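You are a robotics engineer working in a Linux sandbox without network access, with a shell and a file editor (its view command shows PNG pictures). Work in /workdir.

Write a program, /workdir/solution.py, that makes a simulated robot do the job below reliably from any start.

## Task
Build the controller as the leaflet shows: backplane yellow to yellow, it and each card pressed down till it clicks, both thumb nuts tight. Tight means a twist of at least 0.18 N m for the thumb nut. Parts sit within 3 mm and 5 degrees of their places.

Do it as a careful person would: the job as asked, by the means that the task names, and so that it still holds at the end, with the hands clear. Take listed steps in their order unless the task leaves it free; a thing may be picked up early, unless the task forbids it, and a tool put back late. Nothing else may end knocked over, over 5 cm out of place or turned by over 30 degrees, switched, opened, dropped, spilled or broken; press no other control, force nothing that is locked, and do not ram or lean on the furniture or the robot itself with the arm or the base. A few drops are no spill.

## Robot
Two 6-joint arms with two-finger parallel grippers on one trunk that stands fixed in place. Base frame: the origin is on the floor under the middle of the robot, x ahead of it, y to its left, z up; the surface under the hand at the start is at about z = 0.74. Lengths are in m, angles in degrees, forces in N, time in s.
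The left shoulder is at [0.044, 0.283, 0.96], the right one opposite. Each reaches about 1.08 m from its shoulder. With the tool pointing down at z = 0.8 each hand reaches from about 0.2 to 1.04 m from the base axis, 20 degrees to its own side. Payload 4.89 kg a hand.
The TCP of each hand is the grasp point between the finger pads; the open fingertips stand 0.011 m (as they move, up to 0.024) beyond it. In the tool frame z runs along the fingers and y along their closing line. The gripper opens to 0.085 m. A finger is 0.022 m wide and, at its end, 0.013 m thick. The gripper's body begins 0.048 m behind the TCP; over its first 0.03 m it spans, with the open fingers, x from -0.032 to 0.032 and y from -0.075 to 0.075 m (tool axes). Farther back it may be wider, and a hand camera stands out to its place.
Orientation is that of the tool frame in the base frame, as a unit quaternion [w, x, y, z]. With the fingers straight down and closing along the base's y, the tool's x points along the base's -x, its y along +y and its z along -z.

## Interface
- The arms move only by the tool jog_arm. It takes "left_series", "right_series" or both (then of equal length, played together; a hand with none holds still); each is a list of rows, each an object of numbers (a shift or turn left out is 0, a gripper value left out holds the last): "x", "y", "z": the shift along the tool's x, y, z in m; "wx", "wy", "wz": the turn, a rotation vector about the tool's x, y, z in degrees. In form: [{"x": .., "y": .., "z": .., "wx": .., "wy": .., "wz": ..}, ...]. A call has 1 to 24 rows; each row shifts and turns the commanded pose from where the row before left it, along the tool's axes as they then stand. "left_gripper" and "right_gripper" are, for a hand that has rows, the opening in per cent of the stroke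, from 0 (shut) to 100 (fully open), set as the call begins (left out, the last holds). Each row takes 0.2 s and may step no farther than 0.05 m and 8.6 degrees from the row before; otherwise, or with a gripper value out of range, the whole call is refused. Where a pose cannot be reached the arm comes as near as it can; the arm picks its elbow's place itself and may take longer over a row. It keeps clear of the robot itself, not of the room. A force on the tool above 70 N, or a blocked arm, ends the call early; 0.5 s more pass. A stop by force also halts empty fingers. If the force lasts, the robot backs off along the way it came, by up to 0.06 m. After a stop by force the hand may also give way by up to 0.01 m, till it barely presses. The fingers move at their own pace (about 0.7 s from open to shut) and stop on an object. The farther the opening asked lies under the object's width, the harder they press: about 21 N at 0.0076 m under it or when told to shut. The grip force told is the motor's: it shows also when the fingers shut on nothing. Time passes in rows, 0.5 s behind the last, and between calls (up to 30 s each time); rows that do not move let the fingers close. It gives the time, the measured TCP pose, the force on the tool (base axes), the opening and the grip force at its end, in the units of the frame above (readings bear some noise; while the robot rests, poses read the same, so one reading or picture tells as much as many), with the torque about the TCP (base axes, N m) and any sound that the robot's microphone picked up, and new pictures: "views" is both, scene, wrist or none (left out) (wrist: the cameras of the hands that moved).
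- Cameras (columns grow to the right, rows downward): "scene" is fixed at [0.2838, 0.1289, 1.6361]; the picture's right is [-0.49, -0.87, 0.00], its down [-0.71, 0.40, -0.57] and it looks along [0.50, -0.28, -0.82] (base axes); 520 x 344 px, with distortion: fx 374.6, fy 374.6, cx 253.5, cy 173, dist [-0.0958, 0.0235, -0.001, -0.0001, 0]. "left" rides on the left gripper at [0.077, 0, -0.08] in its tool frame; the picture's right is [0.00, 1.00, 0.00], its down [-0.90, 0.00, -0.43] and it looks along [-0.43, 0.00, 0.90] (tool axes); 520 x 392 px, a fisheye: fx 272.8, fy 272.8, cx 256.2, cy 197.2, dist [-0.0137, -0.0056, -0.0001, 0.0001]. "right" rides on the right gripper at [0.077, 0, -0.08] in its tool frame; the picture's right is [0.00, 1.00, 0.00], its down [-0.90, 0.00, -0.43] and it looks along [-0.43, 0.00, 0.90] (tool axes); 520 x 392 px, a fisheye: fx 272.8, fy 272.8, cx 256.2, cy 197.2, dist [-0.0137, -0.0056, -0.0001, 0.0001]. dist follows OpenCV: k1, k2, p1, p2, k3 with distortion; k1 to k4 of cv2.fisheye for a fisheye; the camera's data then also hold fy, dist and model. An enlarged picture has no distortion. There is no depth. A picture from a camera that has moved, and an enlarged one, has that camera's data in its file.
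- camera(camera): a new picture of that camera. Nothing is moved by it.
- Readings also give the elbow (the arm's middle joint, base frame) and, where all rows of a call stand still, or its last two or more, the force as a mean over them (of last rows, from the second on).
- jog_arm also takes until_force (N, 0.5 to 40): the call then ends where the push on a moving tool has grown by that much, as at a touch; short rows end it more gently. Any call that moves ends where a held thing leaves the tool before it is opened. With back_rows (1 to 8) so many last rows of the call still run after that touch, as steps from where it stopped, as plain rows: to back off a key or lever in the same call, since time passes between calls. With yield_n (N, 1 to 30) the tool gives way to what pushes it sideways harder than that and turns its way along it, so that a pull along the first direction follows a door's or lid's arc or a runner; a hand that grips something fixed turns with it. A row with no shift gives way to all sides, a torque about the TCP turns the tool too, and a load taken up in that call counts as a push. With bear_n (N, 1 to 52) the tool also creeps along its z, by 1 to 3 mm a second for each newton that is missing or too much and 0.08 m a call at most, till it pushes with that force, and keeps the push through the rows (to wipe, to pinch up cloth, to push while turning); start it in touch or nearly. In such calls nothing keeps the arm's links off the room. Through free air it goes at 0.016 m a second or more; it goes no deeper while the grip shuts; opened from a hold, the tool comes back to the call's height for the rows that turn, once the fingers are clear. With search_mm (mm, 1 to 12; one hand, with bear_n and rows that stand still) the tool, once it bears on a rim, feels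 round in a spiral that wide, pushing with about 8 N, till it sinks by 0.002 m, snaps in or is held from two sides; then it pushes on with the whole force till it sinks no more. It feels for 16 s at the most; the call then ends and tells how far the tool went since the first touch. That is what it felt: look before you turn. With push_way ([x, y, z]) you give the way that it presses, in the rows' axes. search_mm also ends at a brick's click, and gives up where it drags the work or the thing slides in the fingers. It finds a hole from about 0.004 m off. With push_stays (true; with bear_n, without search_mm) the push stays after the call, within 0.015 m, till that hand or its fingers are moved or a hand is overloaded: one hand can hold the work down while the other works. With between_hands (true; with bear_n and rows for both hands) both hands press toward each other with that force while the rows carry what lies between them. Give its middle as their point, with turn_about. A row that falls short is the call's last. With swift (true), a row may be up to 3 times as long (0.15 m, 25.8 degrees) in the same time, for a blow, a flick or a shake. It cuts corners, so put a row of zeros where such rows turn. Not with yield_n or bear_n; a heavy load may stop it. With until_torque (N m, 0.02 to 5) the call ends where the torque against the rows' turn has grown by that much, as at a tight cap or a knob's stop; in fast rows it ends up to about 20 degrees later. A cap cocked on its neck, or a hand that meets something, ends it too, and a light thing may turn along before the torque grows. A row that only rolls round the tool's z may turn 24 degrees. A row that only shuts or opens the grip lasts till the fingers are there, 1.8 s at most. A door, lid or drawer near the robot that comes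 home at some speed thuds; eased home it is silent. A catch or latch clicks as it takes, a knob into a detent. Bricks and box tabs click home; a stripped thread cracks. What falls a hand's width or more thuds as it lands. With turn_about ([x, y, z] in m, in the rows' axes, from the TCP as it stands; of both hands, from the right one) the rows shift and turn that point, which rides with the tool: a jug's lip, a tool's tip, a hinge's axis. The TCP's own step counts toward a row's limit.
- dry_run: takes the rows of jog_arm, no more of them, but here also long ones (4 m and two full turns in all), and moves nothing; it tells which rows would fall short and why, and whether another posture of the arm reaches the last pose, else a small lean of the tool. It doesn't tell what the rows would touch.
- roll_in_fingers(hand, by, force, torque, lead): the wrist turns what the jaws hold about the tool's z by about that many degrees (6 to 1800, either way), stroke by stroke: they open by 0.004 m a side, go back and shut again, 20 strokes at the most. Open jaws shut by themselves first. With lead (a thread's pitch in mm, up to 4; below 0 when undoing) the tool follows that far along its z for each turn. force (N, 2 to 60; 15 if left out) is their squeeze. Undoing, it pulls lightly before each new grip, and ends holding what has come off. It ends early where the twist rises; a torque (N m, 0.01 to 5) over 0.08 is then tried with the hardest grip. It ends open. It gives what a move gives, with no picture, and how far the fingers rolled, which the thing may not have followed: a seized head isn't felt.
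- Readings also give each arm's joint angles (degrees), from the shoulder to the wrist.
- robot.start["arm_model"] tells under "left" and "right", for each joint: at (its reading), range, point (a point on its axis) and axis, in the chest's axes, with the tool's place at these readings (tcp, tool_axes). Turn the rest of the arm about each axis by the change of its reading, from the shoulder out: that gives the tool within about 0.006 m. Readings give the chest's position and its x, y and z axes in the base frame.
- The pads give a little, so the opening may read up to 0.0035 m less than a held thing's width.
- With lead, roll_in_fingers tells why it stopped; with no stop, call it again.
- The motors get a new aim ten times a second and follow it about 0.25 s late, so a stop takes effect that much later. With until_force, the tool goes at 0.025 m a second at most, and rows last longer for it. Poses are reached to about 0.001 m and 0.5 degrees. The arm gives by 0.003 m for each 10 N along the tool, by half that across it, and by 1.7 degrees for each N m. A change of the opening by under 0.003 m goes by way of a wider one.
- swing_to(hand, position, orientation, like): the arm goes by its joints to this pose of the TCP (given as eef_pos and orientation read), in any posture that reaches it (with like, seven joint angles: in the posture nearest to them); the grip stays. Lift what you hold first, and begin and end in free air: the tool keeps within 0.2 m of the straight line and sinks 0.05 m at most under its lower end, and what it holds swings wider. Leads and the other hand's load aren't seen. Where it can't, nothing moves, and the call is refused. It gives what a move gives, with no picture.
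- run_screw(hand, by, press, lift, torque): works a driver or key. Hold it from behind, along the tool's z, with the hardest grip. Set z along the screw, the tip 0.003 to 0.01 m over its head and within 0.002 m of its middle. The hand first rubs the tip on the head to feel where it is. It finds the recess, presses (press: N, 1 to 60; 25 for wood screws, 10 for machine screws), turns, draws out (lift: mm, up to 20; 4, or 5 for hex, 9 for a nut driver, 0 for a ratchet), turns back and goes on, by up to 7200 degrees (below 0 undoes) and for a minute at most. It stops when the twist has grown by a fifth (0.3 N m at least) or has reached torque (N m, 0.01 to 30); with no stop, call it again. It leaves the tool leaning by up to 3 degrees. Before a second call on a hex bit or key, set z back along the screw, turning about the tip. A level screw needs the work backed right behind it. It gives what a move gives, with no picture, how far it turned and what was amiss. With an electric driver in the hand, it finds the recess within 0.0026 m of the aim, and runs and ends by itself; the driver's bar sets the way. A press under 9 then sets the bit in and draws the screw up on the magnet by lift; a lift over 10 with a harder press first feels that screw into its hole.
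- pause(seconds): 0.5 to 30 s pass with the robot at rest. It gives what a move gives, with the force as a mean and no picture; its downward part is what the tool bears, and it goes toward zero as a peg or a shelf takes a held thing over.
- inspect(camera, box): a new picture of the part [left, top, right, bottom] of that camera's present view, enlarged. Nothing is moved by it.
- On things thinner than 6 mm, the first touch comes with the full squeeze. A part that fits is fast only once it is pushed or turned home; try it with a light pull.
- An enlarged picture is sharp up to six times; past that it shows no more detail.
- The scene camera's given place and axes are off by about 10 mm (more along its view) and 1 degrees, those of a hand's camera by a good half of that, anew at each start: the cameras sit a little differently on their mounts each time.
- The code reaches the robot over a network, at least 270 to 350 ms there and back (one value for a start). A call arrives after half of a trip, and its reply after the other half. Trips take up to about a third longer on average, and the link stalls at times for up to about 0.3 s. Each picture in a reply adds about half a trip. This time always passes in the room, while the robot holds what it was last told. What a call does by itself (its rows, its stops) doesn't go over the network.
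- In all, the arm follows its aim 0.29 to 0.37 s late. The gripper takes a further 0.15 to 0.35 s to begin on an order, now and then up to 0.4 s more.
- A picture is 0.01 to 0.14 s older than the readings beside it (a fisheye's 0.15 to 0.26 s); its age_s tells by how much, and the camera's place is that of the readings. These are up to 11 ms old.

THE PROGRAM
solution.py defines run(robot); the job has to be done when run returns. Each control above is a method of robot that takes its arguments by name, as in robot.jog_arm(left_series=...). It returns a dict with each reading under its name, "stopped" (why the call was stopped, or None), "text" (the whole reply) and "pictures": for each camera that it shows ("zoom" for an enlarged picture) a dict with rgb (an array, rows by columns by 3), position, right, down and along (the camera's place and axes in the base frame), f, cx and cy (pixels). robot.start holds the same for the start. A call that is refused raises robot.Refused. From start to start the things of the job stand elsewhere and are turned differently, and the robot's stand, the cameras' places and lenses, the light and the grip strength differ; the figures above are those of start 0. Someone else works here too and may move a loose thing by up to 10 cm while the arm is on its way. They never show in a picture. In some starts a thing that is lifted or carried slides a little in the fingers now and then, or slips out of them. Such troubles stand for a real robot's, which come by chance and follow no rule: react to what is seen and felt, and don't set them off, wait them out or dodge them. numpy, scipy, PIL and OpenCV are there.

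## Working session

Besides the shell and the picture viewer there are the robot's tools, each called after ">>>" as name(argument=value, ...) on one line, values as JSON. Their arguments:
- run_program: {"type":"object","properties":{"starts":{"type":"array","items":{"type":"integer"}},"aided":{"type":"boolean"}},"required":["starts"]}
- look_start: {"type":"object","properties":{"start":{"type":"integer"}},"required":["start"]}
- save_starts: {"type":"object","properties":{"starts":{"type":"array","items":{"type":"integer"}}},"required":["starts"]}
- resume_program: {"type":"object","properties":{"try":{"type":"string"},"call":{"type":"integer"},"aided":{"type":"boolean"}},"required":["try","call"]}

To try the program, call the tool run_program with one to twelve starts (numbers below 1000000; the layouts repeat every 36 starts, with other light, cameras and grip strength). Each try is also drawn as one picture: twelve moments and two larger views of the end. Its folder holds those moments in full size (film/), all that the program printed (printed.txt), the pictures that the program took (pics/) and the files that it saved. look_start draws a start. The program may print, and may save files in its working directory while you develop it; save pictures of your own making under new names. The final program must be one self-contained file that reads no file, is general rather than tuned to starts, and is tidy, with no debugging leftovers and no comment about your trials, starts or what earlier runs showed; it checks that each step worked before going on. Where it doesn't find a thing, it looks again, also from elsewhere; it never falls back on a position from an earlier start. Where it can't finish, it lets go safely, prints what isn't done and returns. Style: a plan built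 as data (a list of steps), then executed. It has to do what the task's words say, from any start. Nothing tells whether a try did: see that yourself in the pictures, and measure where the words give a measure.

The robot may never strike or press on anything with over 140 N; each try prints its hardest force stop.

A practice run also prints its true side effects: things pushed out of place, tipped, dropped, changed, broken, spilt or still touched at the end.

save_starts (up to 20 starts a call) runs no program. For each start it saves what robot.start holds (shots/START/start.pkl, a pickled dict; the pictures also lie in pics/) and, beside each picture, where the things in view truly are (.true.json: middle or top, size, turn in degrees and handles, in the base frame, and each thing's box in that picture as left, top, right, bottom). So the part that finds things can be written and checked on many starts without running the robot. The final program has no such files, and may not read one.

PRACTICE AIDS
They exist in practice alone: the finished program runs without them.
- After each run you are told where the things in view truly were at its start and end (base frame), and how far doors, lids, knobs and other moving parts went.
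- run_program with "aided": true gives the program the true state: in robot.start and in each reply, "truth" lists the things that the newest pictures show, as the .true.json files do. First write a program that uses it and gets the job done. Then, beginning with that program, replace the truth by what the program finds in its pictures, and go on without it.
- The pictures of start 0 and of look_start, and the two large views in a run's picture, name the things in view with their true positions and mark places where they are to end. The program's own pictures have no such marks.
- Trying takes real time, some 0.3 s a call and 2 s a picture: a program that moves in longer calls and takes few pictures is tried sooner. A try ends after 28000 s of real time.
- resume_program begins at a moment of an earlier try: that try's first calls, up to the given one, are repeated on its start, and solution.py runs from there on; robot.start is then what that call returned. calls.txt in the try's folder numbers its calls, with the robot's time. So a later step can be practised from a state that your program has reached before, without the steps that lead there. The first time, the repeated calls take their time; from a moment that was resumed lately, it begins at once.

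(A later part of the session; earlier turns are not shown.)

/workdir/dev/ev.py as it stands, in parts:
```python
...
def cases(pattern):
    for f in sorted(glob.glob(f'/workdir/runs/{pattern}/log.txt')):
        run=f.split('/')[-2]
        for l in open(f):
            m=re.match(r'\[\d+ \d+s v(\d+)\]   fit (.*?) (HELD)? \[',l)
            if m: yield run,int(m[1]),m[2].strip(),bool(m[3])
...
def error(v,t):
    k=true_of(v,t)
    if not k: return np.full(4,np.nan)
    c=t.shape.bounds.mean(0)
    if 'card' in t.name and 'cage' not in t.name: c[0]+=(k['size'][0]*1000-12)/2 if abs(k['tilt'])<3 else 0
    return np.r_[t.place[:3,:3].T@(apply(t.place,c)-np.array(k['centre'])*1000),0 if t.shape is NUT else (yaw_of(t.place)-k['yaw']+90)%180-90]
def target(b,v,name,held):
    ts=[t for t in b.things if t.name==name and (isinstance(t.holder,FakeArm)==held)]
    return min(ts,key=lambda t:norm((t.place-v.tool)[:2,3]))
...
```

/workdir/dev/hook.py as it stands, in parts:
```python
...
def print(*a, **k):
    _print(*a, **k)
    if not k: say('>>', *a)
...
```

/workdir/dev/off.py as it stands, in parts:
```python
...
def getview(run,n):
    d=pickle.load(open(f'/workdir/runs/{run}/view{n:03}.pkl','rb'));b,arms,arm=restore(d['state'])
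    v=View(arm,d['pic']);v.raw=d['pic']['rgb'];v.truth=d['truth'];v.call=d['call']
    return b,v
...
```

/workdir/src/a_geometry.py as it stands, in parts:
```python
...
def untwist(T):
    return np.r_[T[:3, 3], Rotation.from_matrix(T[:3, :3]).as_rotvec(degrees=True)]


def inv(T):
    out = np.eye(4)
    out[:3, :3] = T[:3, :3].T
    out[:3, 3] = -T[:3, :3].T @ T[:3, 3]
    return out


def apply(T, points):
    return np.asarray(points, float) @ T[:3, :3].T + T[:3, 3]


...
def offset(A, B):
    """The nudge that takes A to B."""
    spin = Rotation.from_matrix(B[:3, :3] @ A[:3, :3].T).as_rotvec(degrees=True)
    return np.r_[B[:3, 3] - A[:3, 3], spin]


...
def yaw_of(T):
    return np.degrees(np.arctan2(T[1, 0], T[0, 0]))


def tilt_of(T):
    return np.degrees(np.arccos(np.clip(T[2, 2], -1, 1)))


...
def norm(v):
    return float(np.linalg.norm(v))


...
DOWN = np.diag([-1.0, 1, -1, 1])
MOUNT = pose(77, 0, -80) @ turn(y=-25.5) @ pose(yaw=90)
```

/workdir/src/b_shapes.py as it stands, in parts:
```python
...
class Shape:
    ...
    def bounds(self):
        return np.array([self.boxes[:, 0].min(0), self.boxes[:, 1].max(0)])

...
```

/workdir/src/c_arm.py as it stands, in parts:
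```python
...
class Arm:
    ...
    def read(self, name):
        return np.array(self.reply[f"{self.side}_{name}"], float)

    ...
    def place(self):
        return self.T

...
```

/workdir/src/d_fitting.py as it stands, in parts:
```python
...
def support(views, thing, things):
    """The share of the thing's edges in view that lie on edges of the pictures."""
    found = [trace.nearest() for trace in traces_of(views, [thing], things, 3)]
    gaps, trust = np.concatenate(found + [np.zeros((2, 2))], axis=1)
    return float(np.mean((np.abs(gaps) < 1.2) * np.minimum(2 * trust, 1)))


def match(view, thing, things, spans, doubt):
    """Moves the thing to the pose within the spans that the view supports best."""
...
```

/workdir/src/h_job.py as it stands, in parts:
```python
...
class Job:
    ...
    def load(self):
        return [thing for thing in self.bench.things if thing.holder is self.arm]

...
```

```bash
cd /workdir && cat src/h_job.py src/z_run.py dev/hook.py
```

```text
# ---------------------------------------------------------------- the job

PARK = {"right": pose(520, -480, 1050) @ DOWN, "left": pose(520, 480, 1050) @ DOWN}
LOOKOUTS = ({"right": ((760, -260), (760, -520)), "left": ((760, 260), (760, 0))},
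            {"left": ((680, -120), (840, 130)), "right": ((840, -130), (840, -400), (660, -620))})
HOVER, PRESS, STIFFNESS = 25, 8.0, 2.3
MISSES = ((0, 0), (0, 0), (0.8, 0), (-0.8, 0), (0, 1.2), (0, -1.2))


class Job:
    """Carries out the plan."""

    def __init__(self, robot):
        self.robot, self.bench = robot, Bench()
        self.sounds = collections.Counter()
        self.arms = {side: Arm(robot, side, self.sounds) for side in SIDES}
        self.arm = self.arms["left"]
        self.lenses = {side: View(arm, robot.start["pictures"][side]) for side, arm in self.arms.items()}

    @property
    def load(self):
        return [thing for thing in self.bench.things if thing.holder is self.arm]

    @property
    def latched(self):
        """How many latches hold, by what has been heard."""
        return self.sounds["snap"] - self.sounds["pop"]

    # ---- moving

    def travel(self, target, opening=None):
        """Goes up, and over all things to above the target."""
        arm = self.arm
        way = [passable(arm.side, T, self.load, self.bench.wall) for T in [arm.T] + between(arm.side, arm.T, target)]
        if norm(offset(arm.T, way[0])) > 1:
            arm.move(way[0], step=20)
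        arm.move(*way[1:], rest=2, opening=opening)

    def creep(self, target, force=6.0):
        """Goes slowly to a pose near things."""
        if not self.arm.move(target, step=5.0, angle=2.0, rest=2, until_force=force):
            raise Trouble("something is in the way")

    def use(self, side):
        """Parks the other arm."""
        if self.arm.side != side:
            self.travel(PARK[self.arm.side])
        self.arm = self.arms[side]

    # ---- looking

    def wide_view(self):
        return View(self.arm, self.arm.listen(self.robot.camera(camera=self.arm.side))["pictures"][self.arm.side])

    def enlarged(self, middle, size):
        left, top = np.clip(np.subtract(middle, size / 2), 0, (520 - size, 392 - size)).astype(int).tolist()
        reply = self.robot.inspect(camera=self.arm.side, box=[left, top, left + size, top + size])
        return View(self.arm, self.arm.listen(reply)["pictures"]["zoom"])

    def close_up(self, thing, margin):
        """An enlarged view of the thing and of that much around it."""
        frame = inv(self.arm.T @ self.arm.mount) @ thing.place
        points = apply(frame, corners(thing.shape.bounds + np.outer([-margin, margin], [1, 1, 0])))
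        pixels = np.clip(self.lenses[self.arm.side].project(points), (70, 10), (450, 370))
        size = max(np.ptp(pixels, axis=0).max(), 30000 / norm(points.mean(0)))
        return self.enlarged((pixels.min(0) + pixels.max(0)) / 2, int(min(size, 360)))

    def calibrate(self):
        for shift in (0, 130, 260):
            self.travel(pose(x=shift) @ PARK[self.arm.side], STROKE)
            if calibrate(self.enlarged((256, 197), 340)) > 0.7:
                return
        raise Trouble(f"the {self.arm.side} camera does not show its fingers")

    def survey(self):
        """Calibrates both cameras and finds all things."""
        self.calibrate()
        self.use("right")
        self.calibrate()
        views = []
        for lookouts in LOOKOUTS:
            for side, points in lookouts.items():
                self.use(side)
                for x, y in points:
                    self.travel(pose(x, y, 1050) @ DOWN)
                    views.append(self.wide_view())
                self.arm.table_colour = table_colour([view for view in views if view.arm is self.arm])
            self.bench.survey(views)
            if not self.bench.sought:
                return
        raise Trouble("can't find the " + ", ".join(thing.name for thing in self.bench.sought))

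    def settle(self, view, thing, span, doubt=ON_TABLE):
        """Fits a thing that stands on the table to the view. Tells whether it is recognised there."""
        things, before = self.bench.things, thing.pose
        match(view, thing, things, (span, span, 0, 0, 0, 0 if thing.shape is NUT else span / 3), doubt)
        there = recognised([view], thing, things)
        thing.pose = on_table(thing.pose) if there else before
        return there

    def locate(self, thing, span=12):
        """Corrects the place of a thing that stands on the table, and looks around if it isn't there."""
        if not self.settle(self.close_up(thing, span + 10), thing, span):
            self.look_for(thing)
            raise Trouble(f"the {thing.name} lay elsewhere")

    def look_for(self, thing):
        """Searches for the thing from above and around its last place."""
        views = []
        for shifts in (((-60, -70), (-60, 70)), ((30, 0), (-150, 0)), ((0, -220), (0, 220))):
            for shift in shifts:
                self.travel(pose(*thing.place[:2, 3] + shift, 1030) @ DOWN)
                views.append(self.wide_view())
            if self.bench.find(views, thing):
                return
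        raise Trouble(f"can't find the {thing.name}")

    def check_grip(self, view, part):
        """Corrects the pose of the held part. The pads leave it free only in their own plane."""
        closing = np.abs(part.pose[1, :3]) > 0.7
        doubt = np.r_[np.where(closing, 0.3, 2.0), np.where(closing, 1.0, 0.25)]
        fit([view], {part: doubt}, self.bench.things, (8, 6, 4, 3, 2, 2))

    # ---- taking

    def hover_over(self, move):
        """Brings the fingers over the thing. Gives the pose for the grip."""
        bench, thing, opening = self.bench, move.thing, move.hold.opening

        def place():
            return thing.place @ pose(yaw=move.spin)

        self.use(move.side)
        self.travel(place() @ move.grasp, opening)
        self.locate(thing.holder or thing)
        if not bench.fits(move, place(), opening, bench.others(thing)):
            raise Trouble(f"the {thing.name} needs another grip")
        self.travel(place() @ move.grasp)
        self.creep(raised(place() @ move.grasp, HOVER))
        if thing.holder:
            match(self.close_up(thing, 10), thing, bench.things, (3, 3, 0, 0, 0, 0), (1.5, 1.5, 0.7, 0.3, 0.5, 0.5))
        else:
            self.locate(thing, 4)
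        self.arm.move(raised(place() @ move.grasp, HOVER))
        return place() @ move.grasp

    def reach_for(self, move):
        target = self.hover_over(move)
        if self.arm.feel(target, 4, 2.5):
            raise Trouble(f"the fingers don't get around the {move.thing.name}")

    def grasp(self, move):
        self.reach_for(move)
        arm, thing = self.arm, move.thing
        arm.grip(0)
        if not -4 < arm.width - move.hold.width < 2:
            arm.grip(move.hold.opening)
            raise Trouble(f"the fingers missed the {thing.name}")
        thing.pose = thing.pose @ pose(yaw=move.spin)
        thing.hand_to(arm)
        thing.pose = inv(move.grasp)

    def let_go(self, thing, opening, holder=None):
        self.arm.grip(opening)
        thing.hand_to(holder)
        self.arm.move(raised(self.arm.T, HOVER), step=8)

    # ---- putting

    def lay_down(self, move, goal):
        target = goal @ inv(move.thing.pose)
        self.travel(target)
        self.creep(raised(target, 8))
        self.arm.feel(raised(target, -4), 3, 1.5)
        self.let_go(move.thing, move.hold.opening)
        move.thing.pose = on_table(move.thing.pose)

    def ease(self, latched):
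        """Presses down by small steps and gives way sideways. Tells whether nothing snapped or held it up."""
        arm = self.arm
        for _ in range(9):
            if self.latched > latched or arm.force[2] > PRESS:
                return False
            aside = arm.force[:2] * 0.2 * (1 - 1 / max(1, norm(arm.force[:2])))
            arm.move(pose(*aside, -0.7) @ arm.T, rest=3)
        return True

    def slide_down(self, floor, entry):
        """Lowers the hand till a latch snaps or it is held up. Gives the height that it then has over the floor."""
        arm, latched = self.arm, self.latched
        for height, step in ((entry - 6, 1.5), (10, 4), (-6, 1.2)):
            while arm.T[2, 3] > floor + height + 0.1 and self.latched <= latched:
                if arm.feel(raised(arm.T, floor + height - arm.T[2, 3]), 3, step) and not self.ease(latched):
                    return arm.T[2, 3] + max(0, arm.force[2]) / STIFFNESS - floor
        return arm.T[2, 3] - floor

    def insert(self, part, holder, seat, entry, click=False):
        """Slides the held part down to its seat in the holder."""
        arm = self.arm

        def target(miss=(0, 0)):
            return holder.pose @ pose(*miss) @ seat @ inv(part.pose)

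        self.travel(target())
        self.locate(holder)
        self.travel(target())
        for miss in MISSES:
            self.creep(raised(target(), entry + 6))
            view = self.close_up(part, 35)
            self.settle(view, holder, 3, (2, 2, 0.7, 0.1, 0.1, 0.4))
            self.check_grip(view, part)
            end = target(miss)
            arm.move(raised(end, entry + 6), step=5)
            latched = self.latched
            height = self.slide_down(end[2, 3], entry)
            if self.latched > latched if click else abs(height) < 4:
                return
            arm.move(raised(arm.T, 8), step=3)
        raise Trouble(f"the {part.name} doesn't go in")

    def screw(self):
        """Runs the nut down and tightens it."""
        arm = self.arm
        arm.jog([{"x": 0.0}] * 3, bear_n=5)
        for _ in range(8):
            stop = arm.take(self.robot.roll_in_fingers(hand=arm.side, by=1800, lead=1.0, torque=0.3))["stopped"]
            if stop:
                break
        arm.resync()
        return "torque asked for" in (stop or "")

    def install(self, move):
        """Takes a part to its seat in the cage and makes it fast."""
        part, step, cage = move.thing, move.thing.step, self.bench.cage
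        seat = inv(cage.pose) @ move.goal
        self.grasp(move)
        self.arm.move(raised(self.arm.T, move.hold.rise), step=10)
        self.insert(part, cage, seat, step.entry, step.finish == "click")
        fast = step.finish != "screw" or self.screw()
        self.let_go(part, move.hold.release, cage)
        part.pose = seat
        if not fast:
            raise Trouble(f"the {part.name} isn't fast")

    def secure(self):
        """Presses the seated parts down again, the newest first, while a latch that has let go is still open."""
        bench = self.bench
        seated = [part for part in bench.parts if part.holder is bench.cage and part.step.finish == "click"]
        for part in seated[-2::-1][:1] + seated[::-1]:
            hold = ON_CONNECTOR if part.shape is BACKPLANE else ON_HANDLE
            move = self.latched < len(seated) and next(bench.takes(part, hold, hold.lean, bench.others(part)), None)
            if move:
                target = self.hover_over(move)
                self.creep(raised(target, 5))
                self.slide_down(target[2, 3], 0)
                self.arm.move(raised(self.arm.T, HOVER), step=8)
        self.sounds["snap"] += len(seated) - self.latched

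    def shift(self, move):
        """Takes a thing to another place on the table."""
        thing, arm = move.thing, self.arms[move.side]
        if move.manner == "rake":
            self.reach_for(move)
            pull = (move.goal @ move.grasp - arm.T)[:2, 3]
            arm.feel(pose(*pull) @ arm.T, 8, 5)
            thing.pose = pose(*pull * (1 - RAKE_GAP / norm(pull))) @ thing.pose
            arm.move(raised(arm.T, HOVER), step=8)
            return
        self.grasp(move)
        if move.manner == "drag":
            arm.feel(pose(*(move.goal - thing.place)[:2, 3]) @ arm.T, 20, 5)
            self.let_go(thing, move.hold.release)
            self.locate(thing)
        else:
            arm.move(raised(arm.T, move.hold.rise), step=10)
            self.lay_down(move, move.goal)

    # ---- the whole

    def advance(self):
        """Makes the next move: one that makes room, or the next step of the plan."""
        self.secure()
        bench, part = self.bench, self.bench.to_do()[0]
        move = bench.preparation() if part is bench.parts[0] else None
        if move:
            return self.shift(move)
        move = bench.route(part)
        if move:
            return self.install(move)
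        move = part in bench.loose() and (bench.staging(part) or bench.raking(part)) or bench.dragging()
        if not move:
            raise Trouble(f"the {part.name} is out of reach")
        self.shift(move)

    def build(self):
        self.survey()
        troubles = 0
        while self.bench.to_do() and troubles < 6:
            try:
                self.advance()
            except Trouble as trouble:
                print(f"{trouble}; trying again")
                troubles += 1
                if self.load:
                    raise
                self.arm.move(raised(self.arm.T, HOVER), step=8)
        self.travel(PARK[self.arm.side])


def run(robot):
    job = Job(robot)
    try:
        job.build()
    except Trouble as trouble:
        print(f"Stopped: {trouble}.")
    left = [part.name for part in job.bench.to_do()]
    print("Not done: " + ", ".join(left) if left else "The controller is built.")


# ================================================================ dev hook
import pickle, time, traceback, functools
np.set_printoptions(suppress=True, precision=1, linewidth=200)
DEV = dict(job=None, n=0, t=0, truth=[])
def _state(job):
    def h(t): return None if t.holder is None else t.holder.side if isinstance(t.holder, Arm) else job.bench.things.index(t.holder)
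    names = {id(v): k for k, v in globals().items() if isinstance(v, Shape)} | {id(v): f"CARDS['{k}']" for k, v in CARDS.items()}
    return dict(things=[(t.name, names[id(t.shape)], t.pose.copy(), h(t), job.bench.parts.index(t) if t in job.bench.parts else None) for t in job.bench.things],
                arms={s: (a.T.copy(), a.mount.copy(), a.table_colour, a.width) for s, a in job.arms.items()}, side=job.arm.side)
class _Robot:
    def __init__(s, robot): s.r = robot; s.start = robot.start; s.Refused = robot.Refused; s.calls = 0
    def __getattr__(s, name):
        def call(**kw):
            reply = getattr(s.r, name)(**kw); s.calls += 1
            DEV['t'] = reply.get('time', DEV['t'])
            odd = [l[:170] for l in reply['text'].split('\n') if l.startswith(('heard', 'fingers rolled')) or (l.startswith('stopped') and 'as was asked' not in l)]
            if odd: say('   !', *odd)
            if name in ('camera', 'inspect'):
                t = reply.get('truth'); t = t['things'] if isinstance(t, dict) else t
                DEV['truth'] = t or []
                pic = list(reply['pictures'].values())[0]
                pickle.dump(dict(pic=pic, state=_state(DEV['job']), truth=t, call=s.calls), open(f"view{DEV['n']:03}.pkl", 'wb')); DEV['n'] += 1
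            return reply
        return call
def say(*a): print(f"[{DEV['job'].robot.calls} {DEV['t']:.0f}s v{DEV['n'] - 1}]", *a, file=DEV.setdefault('f', open('log.txt', 'a')), flush=True)
_print = print
def print(*a, **k):
    _print(*a, **k)
    if not k: say('>>', *a)
def err(thing):
    c = apply(thing.place, thing.shape.bounds.mean(0)); best = None
    for t in DEV['truth']:
        if thing.name.split()[0] in t['name'] and (thing.name != 'card rack'):
            d = c - np.array(t['centre']) * 1000
            if best is None or norm(d) < norm(best[0]): best = d, (yaw_of(thing.place) - t['yaw'] + 90) % 180 - 90, t['tilt']
    return '' if best is None else f"err {best[0]} yaw {best[1]:.1f} tilt {best[2]}"
_fit = fit
def fit(views, wanted, things, *a, **k):
    before = {t: t.pose for t in wanted}
    _fit(views, wanted, things, *a, **k)
    if len(views) == 1 and 'mount_doubt' not in k and not DEV.get('quiet'):
        for t in wanted:
            say('  fit', t.name, 'HELD' if isinstance(t.holder, Arm) else '', untwist(inv(before[t]) @ t.pose), f"sup {support(views, t, things):.2f} col {colour_match(views, t, things):.2f}", err(t))
_match = match
def match(view, t, things, *a):
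    before = t.pose; DEV['quiet'] = 1; _match(view, t, things, *a); DEV['quiet'] = 0
    say('  fit', t.name, 'HELD' if isinstance(t.holder, Arm) else '', untwist(inv(before) @ t.pose), f"sup {support([view], t, things):.2f} col {colour_match([view], t, things):.2f}", err(t))
def _trace(cls, name, show):
    f = getattr(cls, name)
    @functools.wraps(f)
    def g(self, *a, **k):
        t0 = time.process_time(); out = f(self, *a, **k); text = show(self, a, out, time.process_time() - t0)
        if text: say(text)
        return out
    setattr(cls, name, g)
def _mv(m):
    if not m: return 'none'
    return f"{m.manner} {m.thing.name} {m.side} lean {180 - tilt_of(m.grasp):.0f} from {m.thing.place[:2, 3].round()} to {m.goal[:2, 3].round()}"
_trace(Bench, 'preparation', lambda s, a, o, t: f"prep {_mv(o)} {t:.0f}s")
_trace(Arm, 'feel', lambda s, a, o, t: o and f"  touch {s.T[2, 3] - a[0][2, 3]:.1f} short F {s.force}")
_trace(Arm, 'grip', lambda s, a, o, t: f"  grip {a[0]} {ft(s)}")
def ft(a): return f"Ft {a.T[:3, :3].T @ a.force} M {a.T[:3, :3].T @ a.read('wrist_torque') * 100} w {a.width:.1f}"
_trace(Job, 'ease', lambda s, a, o, t: f"  ease {o} {ft(s.arm)}")
_trace(Job, 'slide_down', lambda s, a, o, t: f"  down at {o:.1f}")
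_trace(Job, 'look_for', lambda s, a, o, t: f"  found {a[0].name} {a[0].pose[:3, 3]}")
_install = Job.install
def _inst(self, move):
    say('==', _mv(move)); pickle.dump(dict(state=_state(self), table=self.bench.table, wall=[w.shape.boxes for w in self.bench.wall]), open(f"state{self.robot.calls:03}.pkl", 'wb'))
    return _install(self, move)
Job.install = _inst
_init = Job.__init__
def _ini(self, robot):
    DEV['job'] = self; _init(self, _Robot(robot))
Job.__init__ = _ini
```

```bash
cd /workdir && cat dev/off.py dev/ev.py dev/see.py dev/plan_all.py dev/lay.py dev/x3.py tools/build.py tools/ed.py; ls runs | tr '\n' ' '
```

```text
"""offline helpers: exec this"""
import pickle,sys,glob,json,time
for f in sorted(glob.glob('/workdir/src/[a-y]*.py')): exec(compile(open(f).read(),f,'exec'))
np.set_printoptions(suppress=True,precision=2,linewidth=170)
sys.path.insert(0,'/workdir/tools')
from mont import mont
class FakeArm:
    def __init__(s,side): s.side=side;s.mount=MOUNT.copy();s.T=pose(520,480 if side=='left' else -480,1050)@DOWN;s.width=85
    place=property(lambda s:s.T)
def load(run):
    L=pickle.load(open(f'/workdir/runs/{run}/log.pkl','rb'));arms={s:FakeArm(s) for s in SIDES};V=[]
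    for l in L:
        if l['kind']!='pic':continue
        a=arms[l['side']];p=l['pic'];a.T=l['T'].copy();a.width=l['width'];v=View(a,p);v.tag=l['tag'];v.raw=p['rgb'];V.append(v)
    return arms,V
def layout(n):
    T={}
    for f in glob.glob(f'/workdir/shots/{n%36}/pics/*.true.json'):
        for t in json.load(open(f))['things']:
            c=np.array(t['centre'])*1000;T[(t['name'],round(c[0]),round(c[1]))]=pose(c[0],c[1],round(t['foot_top_z'][0]*1000),t['yaw'])
    W={}
    for (k,_,_),p in T.items(): W.setdefault(k.replace(' plug-in card',''),[]).append(p)
    return W
def draw(view,shown,things,scale=1,gamma=1):
    im=cv2.resize(view.raw[:,:,::-1],None,fx=scale,fy=scale,interpolation=cv2.INTER_CUBIC).copy()
    if gamma!=1: im=(255*(im/255.)**gamma).astype('uint8')
    for t in shown:
        P=apply(view.frame_of(t),t.shape.pieces);P=(P[:,:1]+(P[:,1:]-P[:,:1])*np.linspace(0,1,3)[:,None]).reshape(-1,3)
        P=P[view.clear(P,things)]
        for u in (view.project(P)+.5)*scale-.5:
            if 0<=u[0]<im.shape[1]-1 and 0<=u[1]<im.shape[0]-1: im[int(u[1]+.5),int(u[0]+.5)]=(255,0,255)
    return im
def bench_of(n):
    """a Bench at the true poses of layout n"""
    W=layout(n);b=Bench();b.sought=[]
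    b.cage.pose=W['card cage'][0]
    rack=Thing('card rack',RACK,pose(*(W['white'][0][:2,3]+W['blue'][0][:2,3])/2,740,-90));stand=Thing('stand',STAND,pose(*(W['fan cassette'][0][:2,3]+W['air filter'][0][:2,3])/2,740,-90))
    for p in b.parts:
        p.pose=W[p.name.replace(' card','')].pop()
        if p.shape in (FAN,FILTER): p.hand_to(stand)
        elif 'card' in p.name: p.hand_to(rack);p.pose[1,3]=0
    b.things=[b.cage,rack,stand]+b.parts;b.rack=rack
    return b
def mapim(b,tag,extra=()):
    im=np.dstack([b.table*150]*3).astype('uint8')
    for w in b.wall:
        for bx in w.shape.boxes[::3]: im[covered([Thing('',Shape([bx]),pose())])]=(0,0,200)
    im[covered(extra)]=(255,160,0);im[covered(b.things)]=(0,200,0)
    im=im[::-1,::-1].copy();cv2.putText(im,str(tag),(4,220),0,.5,(0,255,255));return im
def restore(state):
    arms={s:FakeArm(s) for s in SIDES};b=Bench();b.sought=[];things=[]
    for s,(T,mount,tc,w) in state['arms'].items(): a=arms[s];a.T,a.mount,a.table_colour,a.width=T,mount,tc,w
    for name,shape,p,h,k in state['things']:
        t=b.cage if name=='cage' else b.parts[k] if k is not None else Thing(name,eval(shape));t.pose=p;things.append(t)
    for t,(_,_,_,h,_) in zip(things,state['things']): t.holder=None if h is None else arms[h] if isinstance(h,str) else things[h]
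    b.things=things
    return b,arms,arms[state['side']]
def getview(run,n):
    d=pickle.load(open(f'/workdir/runs/{run}/view{n:03}.pkl','rb'));b,arms,arm=restore(d['state'])
    v=View(arm,d['pic']);v.raw=d['pic']['rgb'];v.truth=d['truth'];v.call=d['call']
    return b,v
def getstate(run,n):
    d=pickle.load(open(f'/workdir/runs/{run}/state{n:03}.pkl','rb'));b,arms,arm=restore(d['state'])
    b.table=d['table'];b.wall=[Thing('wall',Shape(w,spacing=400),pose(z=TABLE)) for w in d['wall']]
    return b,arms
exec(open('/workdir/dev/off.py').read())
import re
np.set_printoptions(precision=1)
def cases(pattern):
    for f in sorted(glob.glob(f'/workdir/runs/{pattern}/log.txt')):
        run=f.split('/')[-2]
        for l in open(f):
            m=re.match(r'\[\d+ \d+s v(\d+)\]   fit (.*?) (HELD)? \[',l)
            if m: yield run,int(m[1]),m[2].strip(),bool(m[3])
def true_of(v,t):
    c=apply(t.place,t.shape.bounds.mean(0));key='card cage' if t.name=='cage' else t.name.split()[0]
    ts=[k for k in v.truth if key in k['name']]
    if not ts: return None
    return min(ts,key=lambda k:norm(np.array(k['centre'])*1000-c))
def error(v,t):
    k=true_of(v,t)
    if not k: return np.full(4,np.nan)
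    c=t.shape.bounds.mean(0)
    if 'card' in t.name and 'cage' not in t.name: c[0]+=(k['size'][0]*1000-12)/2 if abs(k['tilt'])<3 else 0
    return np.r_[t.place[:3,:3].T@(apply(t.place,c)-np.array(k['centre'])*1000),0 if t.shape is NUT else (yaw_of(t.place)-k['yaw']+90)%180-90]
def target(b,v,name,held):
    ts=[t for t in b.things if t.name==name and (isinstance(t.holder,FakeArm)==held)]
    return min(ts,key=lambda t:norm((t.place-v.tool)[:2,3]))
def stats(E):
    for k,e in E.items():
        e=np.array(e);print(f"{k:22} n={len(e):3} mean",np.nanmean(e,0),'sd',np.nanstd(e,0),'max',np.nanmax(np.abs(e),0))
exec(open('/workdir/dev/off.py').read())
# see.py out cols scale overlay run:n,n,n ...   (overlay 2: state of the NEXT view, i.e. after the fit)
ims=[]
for a in sys.argv[5:]:
    run,ns=a.split(':')
    for n in ns.split(','):
        b,v=getview(run,int(n));im=draw(v,b.things if sys.argv[4]=='1' else [],b.things,float(sys.argv[3]))
        cv2.putText(im,f'{run} v{n}',(4,14),0,.45,(0,255,255));ims.append(im)
mont(ims,f'/workdir/v/{sys.argv[1]}.png',int(sys.argv[2]))
exec(open('/workdir/dev/off.py').read())
import os
def prepared(n):
    b=bench_of(n);f=f'/workdir/dev/map{n}.pkl'
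    if os.path.exists(f):
        m=pickle.load(open(f,'rb'));b.table=m['table'];b.wall=[Thing('wall',Shape(w,spacing=400),pose(z=TABLE)) for w in m['wall']]
    else:
        x,y=b.rack.pose[:2,3];b.table=(BENCH[...,0]>x-150)&(BENCH[...,1]<y+280)&(BENCH[...,1]>y-900)
        b.wall=[Thing('wall',Shape([box((x+290+k,x+600),(-400,150),(0,t)) for k,t in ((-4,50),(25,130),(70,270))],spacing=400),pose(z=TABLE))];b.table&=~covered(b.wall)
    return b
def desc(m):
    T=m.thing.place@pose(yaw=m.spin)@m.grasp;lean=round(180-tilt_of(T))
    return f"{m.side[0]}{lean or ''}"
def simulate(n,b=None):
    b=b or prepared(n);t0=time.time();out=[];was=[]
    def do(m):
        was.append(block(m.thing))
        out.append(f"{m.manner} {m.thing.name.split()[-1]} {desc(m)} {(m.goal-m.thing.pose)[:2,3].round()}")
        m.thing.pose=m.goal@pose(yaw=-m.spin)
        if m.manner=='rake': m.thing.pose[:2,3]-=8*(lambda d:d/norm(d))((m.goal-was[-1].pose)[:2,3])
    for k in range(10):
        m=b.preparation()
        if not m:break
        do(m)
    im=mapim(b,n,was);seq=[]
    for p in b.parts:
        m=b.route(p)
        seq.append(desc(m) if m else 'NONE')
        p.pose,p.holder=pose(p.step.x,0,p.step.z),b.cage
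    print(n,'; '.join(out),'|',' '.join(seq),f'{time.time()-t0:.0f}s',flush=True);cv2.imwrite(f'/tmp/p{n:02}.png',im)
if __name__=='__main__':
    for n in eval(sys.argv[1]): simulate(n)
import json,glob
for f in sorted(glob.glob('/workdir/src/[a-e]*.py')): exec(open(f).read())
np.set_printoptions(suppress=True,precision=1,linewidth=170)
def layout(n):
    T={}
    for f in glob.glob(f'/workdir/shots/{n}/pics/*.true.json'):
        for t in json.load(open(f))['things']:
            c=np.array(t['centre'])*1000;T[(t['name'],round(c[0]),round(c[1]))]=pose(c[0],c[1],round(t['foot_top_z'][0]*1000),t['yaw'])
    W={}
    for (k,_,_),p in T.items(): W.setdefault(k.replace(' plug-in card',''),[]).append(p)
    return W
_bd = Job.build
def _build(self):
    try: _bd(self)
    except Trouble:
        a = self.arm; say('END', a.T[:3, 3], a.width, [t.name for t in self.load])
        self.robot.pause(seconds=2); names = [t.name for t in self.load]
        for t in self.load: self.bench.things.remove(t)
        xy = a.T[:2, 3].copy(); self.bench.things += []
        for d in ((-40, -70), (-40, 70), (-120, 0)):
            self.travel(pose(*xy + d, 1000) @ DOWN, 85)
            r = self.robot.r.camera(camera=a.side); pickle.dump(dict(pic=r['pictures'][a.side], T=a.T, mount=a.mount, tc=a.table_colour, truth=r.get('truth')), open(f'drop{d[1]}.pkl', 'wb'))
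        t = r.get('truth'); t = t['things'] if isinstance(t, dict) else t
        say('TRUTH', [(k['name'], k['centre'], k['yaw'], k['tilt']) for k in t or [] if names and names[0].split()[0] in k['name']])
        raise
Job.build = _build
import sys,glob
parts=sorted(glob.glob('/workdir/src/*.py'))
open('/workdir/solution.py','w').write((''.join(open(p).read() for p in parts+sys.argv[1:])).rstrip()+'\n')
def sub(p,*pairs):
    p='/workdir/'+p;s=open(p).read()
    for a,b in pairs:
        assert a in s,(p,a)
        s=s.replace(a,b)
    open(p,'w').write(s)
def between_(p,a,b,new):
    p='/workdir/'+p;s=open(p).read();i=s.index(a);j=s.index(b,i) if b else len(s)
    open(p,'w').write(s[:i]+new+s[j:])
002_start1 005_start0 006_start0 007_start0 008_start0 009_start0 010_start0 011_start0 012_start0 013_start0 014_start0 015_start0 016_start0 017_start0 018_start0 019_start0 020_start12 020_start2 020_start5 020_start7 021_start110 021_start111 021_start112 021_start116 021_start117 021_start118 021_start126 021_start128 021_start129 021_start131 021_start136 021_start138 022_start0 022_start1 022_start5 023_start5 024_start0 024_start1 024_start3 024_start4 024_start6 024_start7 025_start11 025_start12 025_start13 025_start14 025_start15 025_start16 025_start3 025_start4 025_start5 025_start6 025_start8 025_start9 
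```

```bash
cd /workdir && sed -n 1,40p runs/025_start16/log.txt; python3 dev/see.py a 2 1.6 1 025_start16:12,13 && python3 - <<'E'
exec(open('/workdir/dev/ev.py').read())
b,v=getview('025_start16',12)
for t in v.truth: print(t)
for t in b.things: print(t.name,t.place[:3,3],yaw_of(t.place))
E
```

```text
[14 25s v5] prep carry thumb nut left lean 5 from [902.  17.] to [696. 222.] 8s
[16 58s v6]   fit thumb nut  [ 1.9  0.9  0.1 -0.  -0.   0. ] sup 0.76 col 0.92 err [-0.2  0.4 -0.1] yaw -11.0 tilt 0
[20 68s v7]   fit thumb nut  [ 1.2 -1.  -0.3  0.   0.  -0. ] sup 0.86 col 0.94 err [ 1.  -0.7 -0.5] yaw -11.0 tilt 0
[23 75s v7]   grip 0 Ft [ 0.1  0.6 -0.1] M [ 4.2 -0.4  0.6] w 26.7
[29 92s v7]   touch 3.7 short F [0.3 0.5 0.7]
[30 94s v7]   grip 42 Ft [ 0.1 -0.6 -0.6] M [ 1.7 -0.  -3.2] w 42.1
[31 96s v7] prep none 3s
[31 96s v7] == carry backplane right lean 0 from [ 706. -611.] to [ 715. -185.]
[35 108s v8]   fit backplane  [ 1.7  3.1  0.1 -0.   0.  -0.2] sup 0.85 col 0.80 err [ 1.   0.2 -0.3] yaw 0.1 tilt 0
[39 120s v9]   fit backplane  [ 0.6 -0.9 -1.9 -0.   0.1 -0.1] sup 0.86 col 0.89 err [ 0.4 -0.7 -2.3] yaw -0.0 tilt 0
[42 128s v9]   grip 0 Ft [ 0.  -0.1 -0.7] M [-1.9  7.8 -3. ] w 38.5
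[46 136s v10]   fit cage  [ 1.8 -0.  -0.4  0.2 -0.1 -0.2] sup 0.91 col 1.00 err [ 0.6 -2.2 -0.2] yaw 0.3 tilt 0
[50 148s v11]   fit cage  [-2.5  2.4  1.3  0.  -0.   0.2] sup 0.75 col 0.00 err [2.7 0.6 1.6] yaw 0.5 tilt 0
[50 148s v11]   fit backplane HELD [ 0.  -0.2  0.4  0.   0.2 -0. ] sup 0.67 col 0.88 err [2.7 0.2 1. ] yaw 0.3 tilt 0
[52 152s v11]   touch 7.0 short F [-0.4 -0.1  0.3]
[60 167s v11]    ! heard: snap
[60 167s v11]   ease False Ft [ 2.1  3.2 -2.7] M [ 20.9  -3.6 -11. ] w 38.5
[60 167s v11]   down at 0.8
[61 169s v11]   grip 43 Ft [ 0.6  0.6 -0.1] M [-2.5  2.6 -1. ] w 42.8
[62 171s v11] == carry red card right lean 0 from [740.  31.] to [ 706. -115.]
[65 176s v12]   fit card rack  [-7.2  0.7 -0.3 -0.1  0.2  0.1] sup 0.74 col 0.75 
[68 184s v13]   fit red card  [ 5.1 -2.3  0.  -0.  -0.7 -0.5] sup 0.29 col 0.99 err [-1.8  4.4  0.3] yaw -0.2 tilt 1
[70 189s v13]   touch 6.9 short F [-0.1  0.7  0.3]
[70 189s v13] >> the fingers don't get around the red card; trying again
[71 191s v13] >> the red card is out of reach; trying again
[72 214s v13] >> the red card is out of reach; trying again
[73 239s v13] >> the red card is out of reach; trying again
[74 260s v13] >> the red card is out of reach; trying again
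[75 282s v13] >> the red card is out of reach; trying again
[77 307s v13] >> Not done: red card, blue card, white card, green card, green card, yellow card, air filter, fan cassette, retaining bar, thumb nut, thumb nut
{'name': 'card cage', 'centre': [0.719, -0.212, 0.799], 'size': [0.26, 0.116, 0.118], 'yaw': -81.0, 'tilt': 0, 'foot_top_z': [0.74, 0.858]}
{'name': 'fan cassette', 'centre': [0.86, -0.505, 0.792], 'size': [0.018, 0.1, 0.094], 'yaw': -90.0, 'tilt': 0, 'foot_top_z': [0.745, 0.839]}
{'name': 'air filter', 'centre': [0.86, -0.455, 0.792], 'size': [0.008, 0.1, 0.094], 'yaw': -90.0, 'tilt': 0, 'foot_top_z': [0.745, 0.839]}
{'name': 'retaining bar', 'centre': [0.862, -0.274, 0.745], 'size': [0.27, 0.018, 0.01], 'yaw': 86.0, 'tilt': 0, 'foot_top_z': [0.74, 0.75]}
{'name': 'backplane', 'centre': [0.715, -0.184, 0.757], 'size': [0.168, 0.082, 0.012], 'yaw': -81.0, 'tilt': 0, 'foot_top_z': [0.751, 0.763]}
{'name': 'red plug-in card', 'centre': [0.74, 0.029, 0.788], 'size': [0.018, 0.1, 0.087], 'yaw': -90.0, 'tilt': 1, 'foot_top_z': [0.745, 0.832]}
{'name': 'blue plug-in card', 'centre': [0.74, 0.134, 0.788], 'size': [0.012, 0.1, 0.087], 'yaw': -90.0, 'tilt': 1, 'foot_top_z': [0.745, 0.832]}
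{'name': 'white plug-in card', 'centre': [0.74, -0.036, 0.788], 'size': [0.012, 0.1, 0.087], 'yaw': -90.0, 'tilt': 1, 'foot_top_z': [0.745, 0.832]}
{'name': 'green plug-in card', 'centre': [0.74, 0.1, 0.788], 'size': [0.012, 0.1, 0.087], 'yaw': -90.0, 'tilt': 1, 'foot_top_z': [0.745, 0.832]}
{'name': 'green plug-in card', 'centre': [0.74, -0.002, 0.788], 'size': [0.012, 0.1, 0.087], 'yaw': -90.0, 'tilt': 1, 'foot_top_z': [0.745, 0.832]}
{'name': 'yellow plug-in card', 'centre': [0.74, 0.064, 0.788], 'size': [0.017, 0.1, 0.087], 'yaw': -90.0, 'tilt': 1, 'foot_top_z': [0.745, 0.832]}
{'name': 'thumb nut', 'centre': [0.836, -0.065, 0.747], 'size': [0.027, 0.027, 0.014], 'yaw': -34.0, 'tilt': 0, 'foot_top_z': [0.74, 0.754]}
{'name': 'thumb nut', 'centre': [0.696, 0.222, 0.747], 'size': [0.027, 0.027, 0.014], 'yaw': 31.0, 'tilt': 0, 'foot_top_z': [0.74, 0.754]}
{'name': 'short blue capsule', 'centre': [0.734, 0.75, 0.825], 'size': [0.17, 0.056, 0.052], 'yaw': 180.0, 'tilt': 90, 'foot_top_z': [0.74, 0.91]}
{'name': 'leaflet', 'centre': [1.115, -0.189, 0.873], 'size': [0.42, 0.193, 0.265], 'yaw': -88.0, 'tilt': 0, 'foot_top_z': [0.74, 1.005]}
cage [ 721.8 -211.4  740. ] -80.4663439898117
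card rack [739.7  47.7 740. ] -89.8588839584622
red card [739.7  30.7 745. ] -89.8588839584622
blue card [739.5 132.7 745. ] -89.8588839584622
white card [739.9 -37.3 745. ] -89.8588839584622
green card [739.6  98.7 745. ] -89.8588839584622
green card [739.8  -3.3 745. ] -89.8588839584622
yellow card [739.6  64.7 745. ] -89.8588839584622
cassette stand [ 858.1 -478.9  740. ] -89.80808811310223
air filter [ 858.  -453.9  745. ] -89.80808811310223
fan cassette [ 858.2 -503.9  745. ] -89.80808811310223
backplane [ 717.1 -183.8  751. ] -80.4663439898117
retaining bar [ 861.6 -273.5  740. ] 86.46334650886624
thumb nut [835.3 -66.2 740. ] -8.215057737979835e-06
thumb nut [696. 222. 740.] -0.0003675609686691146
```

View /workdir/v/a.png

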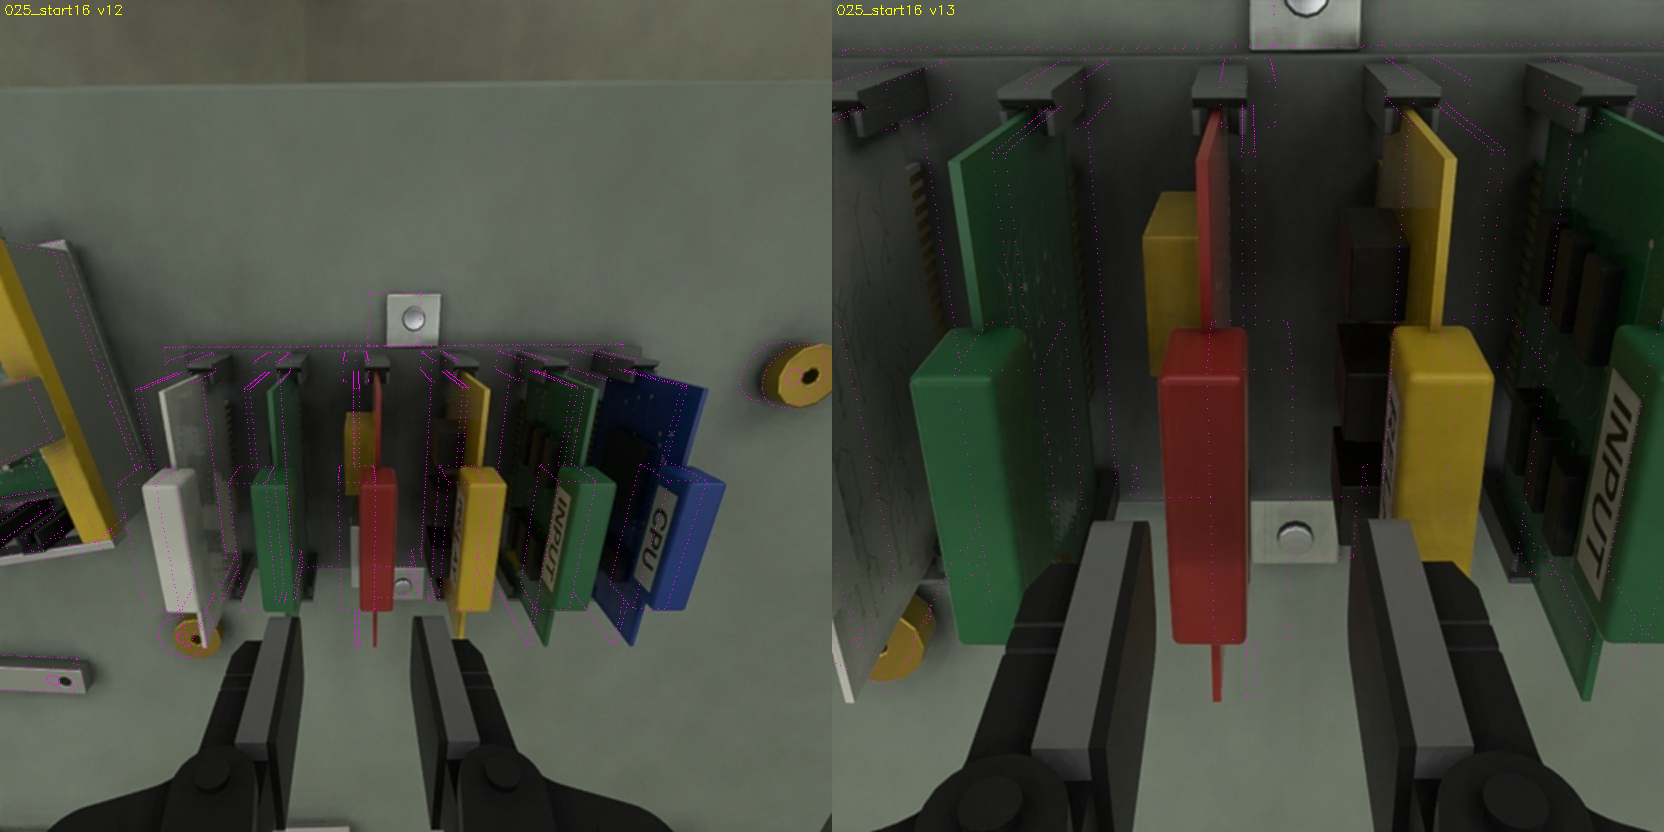

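```bash
cd /workdir && cat > /tmp/c.py <<'E'
exec(open('/workdir/dev/ev.py').read())
np.set_printoptions(precision=2)
def campose(p):
    T=np.eye(4);T[:3,0]=p['right'];T[:3,1]=p['down'];T[:3,2]=p['along'];T[:3,3]=np.array(p['position'])*1000;return T
for run in sys.argv[1:]:
  for f in sorted(glob.glob(f'/workdir/runs/{run}/view*.pkl'))[:16]:
    d=pickle.load(open(f,'rb'));s=d['state'];T,m,_,_=s['arms'][s['side']]
    print(f[-7:-4],s['side'],untwist(inv(T@MOUNT)@campose(d['pic'])),'mount',untwist(inv(MOUNT)@m),d['pic'].get('age_s'),round(yaw_of(T@DOWN)))
E
python3 /tmp/c.py 025_start16; cat runs/025_start16/calls.txt | sed -n 60,68p | cut -c1-300
```

```text
000 left [ 0.61 -0.91  0.55 -0.01 -0.05  0.1 ] mount [0. 0. 0. 0. 0. 0.] 0.184 0
001 right [ 0.06  1.04  0.02 -0.    0.1   0.04] mount [0. 0. 0. 0. 0. 0.] 0.166 0
002 right [ 0.27 -0.29  0.31  0.04  0.07 -0.07] mount [-0.18 -2.77 10.78  0.55 -0.1   0.35] 0.166 0
003 right [-0.55  2.    2.87 -0.17 -0.11  0.09] mount [-0.18 -2.77 10.78  0.55 -0.1   0.35] 0.196 0
004 left [ 0.64  0.76  1.95 -0.    0.   -0.01] mount [ 1.17 -2.19  9.39 -0.   -0.15  0.31] 0.195 0
005 left [ 1.08  0.06 -0.   -0.08 -0.07  0.11] mount [ 1.17 -2.19  9.39 -0.   -0.15  0.31] 0.172 0
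006 left [-1.74  0.5   3.23 -0.15  0.07 -0.15] mount [ 1.17 -2.19  9.39 -0.   -0.15  0.31] 0.189 -20
007 left [-0.94 -0.9   0.38 -0.04  0.07 -0.16] mount [ 1.17 -2.19  9.39 -0.   -0.15  0.31] 0.195 -20
008 right [ 1.34 -0.2  -2.11 -0.18 -0.08  0.1 ] mount [-0.18 -2.77 10.78  0.55 -0.1   0.35] 0.197 21
009 right [ 0.96  0.44 -2.5  -0.03  0.03 -0.04] mount [-0.18 -2.77 10.78  0.55 -0.1   0.35] 0.183 21
010 right [ 1.81 -0.41  0.11 -0.22  0.29 -0.1 ] mount [-0.18 -2.77 10.78  0.55 -0.1   0.35] 0.192 9
011 right [-0.11 -2.19 -0.77 -0.22  0.09  0.11] mount [-0.18 -2.77 10.78  0.55 -0.1   0.35] 0.173 9
012 right [-6.56  0.58  0.36 -0.17 -0.13 -0.13] mount [-0.18 -2.77 10.78  0.55 -0.1   0.35] 0.169 0
013 right [ 2.4  -0.98 -0.78 -0.18 -0.18 -0.  ] mount [-0.18 -2.77 10.78  0.55 -0.1   0.35] 0.192 0
60 166.7 s jog_arm
61 169.1 s jog_arm
62 171.1 s jog_arm
63 173.7 s jog_arm
64 176.1 s jog_arm
65 176.4 s inspect
66 180.9 s jog_arm
67 183.8 s jog_arm
68 184.2 s inspect
```

```bash
cd /workdir && cat > /tmp/c.py <<'E'
exec(open('/workdir/dev/ev.py').read())
np.set_printoptions(precision=1)
def campose(p):
    T=np.eye(4);T[:3,0]=p['right'];T[:3,1]=p['down'];T[:3,2]=p['along'];T[:3,3]=np.array(p['position'])*1000;return T
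E=[]
for f in sorted(glob.glob(f'/workdir/runs/02[2-5]*/view*.pkl')):
    d=pickle.load(open(f,'rb'));s=d['state'];T,m,_,_=s['arms'][s['side']]
    e=offset(T,campose(d['pic'])@inv(MOUNT));E.append(e)
    if norm(e[:3])>4: print(f[14:],s['side'],e,T[:3,3],round(yaw_of(T@DOWN)),round(180-tilt_of(T)))
E=np.array(E);np.set_printoptions(precision=2);print(len(E),E.mean(0),E.std(0))
E
python3 /tmp/c.py; ls runs/025_start16 runs/025_start16/pics | head -60; cat runs/025_start16/pics/*012*.json | head -40
```

```text
022_start1/view018.pkl left [-2.2 -0.2 -3.4  0.1 -0.  -0.3] [745.4 -67.8 978.7] 9 0
022_start1/view030.pkl left [ 5.2  1.2 -0.9 -0.   0.2  0.2] [793.1 199.5 904.6] 0 5
022_start1/view032.pkl left [ 2.9 -1.2 -3.8  0.3  0.1 -0. ] [ 752.3 -144.2  979.4] 10 5
022_start1/view041.pkl right [5.4 0.  0.4 0.1 0.2 0. ] [785.9 166.8 905.1] 0 15
022_start5/view005.pkl left [ 0.8 -3.7  2.4  0.   0.  -0. ] [ 760.    -1.3 1050.8] 0 0
024_start0/view054.pkl left [ 3.4  0.9 -3.3  0.1 -0.   0.1] [876.2 294.  903.6] 0 0
024_start1/view026.pkl left [ 0.4  2.5 -3.4 -0.1  0.1  0.1] [788.4 199.6 903.7] 0 5
024_start1/view055.pkl left [ 3.1  1.1 -2.4  0.1 -0.1  0.3] [918.3 269.3 790. ] 0 0
024_start3/view017.pkl right [-1.5 -1.4  3.5  0.2 -0.1 -0.1] [ 757.4 -489.3  904.2] 9 0
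024_start4/view005.pkl left [-1.6  2.9 -2.7 -0.2 -0.2  0. ] [ 759.3    0.9 1050.2] 0 0
024_start6/view012.pkl right [ 2.9 -0.2 -3.  -0.1 -0.1 -0.2] [ 772.6 -243.4  905.7] 0 0
025_start14/view008.pkl right [-1.9 -4.1 -3.8  0.1 -0.2 -0.2] [ 774.1 -265.7  902.7] -76 0
025_start14/view031.pkl right [-3.3 -4.3 -1.7 -0.1 -0.   0.1] [ 753.1 -199.6  978.9] 13 0
025_start16/view012.pkl right [ 0.9 -6.7  0.2 -0.2 -0.2  0.1] [739.8  30.3 904.2] 0 0
025_start4/view005.pkl left [-2.6  1.5 -3.5 -0.1 -0.1 -0. ] [ 759.3    0.5 1050. ] 0 0
025_start5/view021.pkl right [ 3.9 -2.4  1.7  0.1 -0.3 -0.3] [734.7  63.9 869.2] 0 0
025_start5/view023.pkl right [ 3.9 -0.1 -1.5  0.3 -0.  -0.2] [ 730.6 -106.9  897.3] -12 0
025_start5/view024.pkl left [-4.1  1.  -2.3 -0.   0.2 -0. ] [736.5 -79.5 903.4] -12 0
025_start5/view028.pkl right [-3.4 -1.8  3.9  0.2 -0.  -0.1] [734.   98.  904.9] 0 0
025_start5/view029.pkl right [-1.7  3.5  1.9  0.4  0.  -0.1] [740.8  96.6 869.3] 0 0
025_start8/view008.pkl right [ 0.2 -3.7  3.  -0.1  0.1  0.1] [ 893.5 -245.4  904.6] 4 0
025_start8/view062.pkl right [-2.2 -2.8 -2.3  0.  -0.2 -0.1] [ 830.8 -135.2 1029.9] 0 0
839 [-0.04 -0.11 -0.35  0.01 -0.   -0.  ] [1.24 1.17 1.15 0.15 0.14 0.16]
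runs/025_start16:
calls.txt
film
film.png
log.txt
pics
printed.txt
solution.py
state031.pkl
state062.pkl
view000.pkl
view001.pkl
view002.pkl
view003.pkl
view004.pkl
view005.pkl
view006.pkl
view007.pkl
view008.pkl
view009.pkl
view010.pkl
view011.pkl
view012.pkl
view013.pkl

runs/025_start16/pics:
000_left.json
000_left.png
000_right.json
000_right.png
000_scene.json
000_scene.png
002_zoom.json
002_zoom.png
006_zoom.json
006_zoom.png
009_right.json
009_right.png
011_right.json
011_right.png
015_left.json
015_left.png
018_left.json
018_left.png
021_zoom.json
021_zoom.png
026_zoom.json
026_zoom.png
047_zoom.json
047_zoom.png
052_zoom.json
052_zoom.png
061_zoom.json
061_zoom.png
066_zoom.json
066_zoom.png
084_zoom.json
084_zoom.png
088_zoom.json
088_zoom.pngcat: 'runs/025_start16/pics/*012*.json': No such file or directory
```

```bash
cd /workdir && cat > /tmp/c.py <<'E'
exec(open('/workdir/dev/ev.py').read())
np.set_printoptions(precision=2)
def campose(p):
    T=np.eye(4);T[:3,0]=p['right'];T[:3,1]=p['down'];T[:3,2]=p['along'];T[:3,3]=np.array(p['position'])*1000;return T
R=[]
for run,n,name,held in cases('02[2-5]*'):
    if held or name in('card rack','cassette stand'): continue
    b,v=getview(run,n)
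    if not v.truth: continue
    d=pickle.load(open(f'/workdir/runs/{run}/view{n:03}.pkl','rb'))
    t=target(b,v,name,False)
    match(v,t,b.things,(6,6,0,0,0,0),(5,5,0.05,0.05,0.05,2))
    if support([v],t,b.things)<.6: continue
    e=error(v,t);e=t.place[:3,:3]@e[:3]
    M=campose(d['pic'])@inv(MOUNT)
    r=apply(M@inv(v.tool),t.place[:3,3]+[0,0,t.shape.bounds[1,2]])-(t.place[:3,3]+[0,0,t.shape.bounds[1,2]])
    R.append((run,n,name,v.arm.side,e,r,offset(v.tool,M)))
pickle.dump(R,open('/tmp/R.pkl','wb'))
E_=np.array([r[4] for r in R]);D=np.array([r[5] for r in R]);ok=np.isfinite(E_).all(1)&(np.abs(E_).max(1)<9)
for k in range(2): print(k,np.polyfit(D[ok,k],E_[ok,k],1),E_[ok,k].std(),D[ok,k].std(),[round((E_[ok,k]+a*D[ok,k]).std(),2) for a in (0,.25,.5,.75,1)])
E
python3 /tmp/c.py
```

```text
Still running in the background as job /tmp/bash_jobs.1000/32c4d0e44a5f (pid 4902).
```

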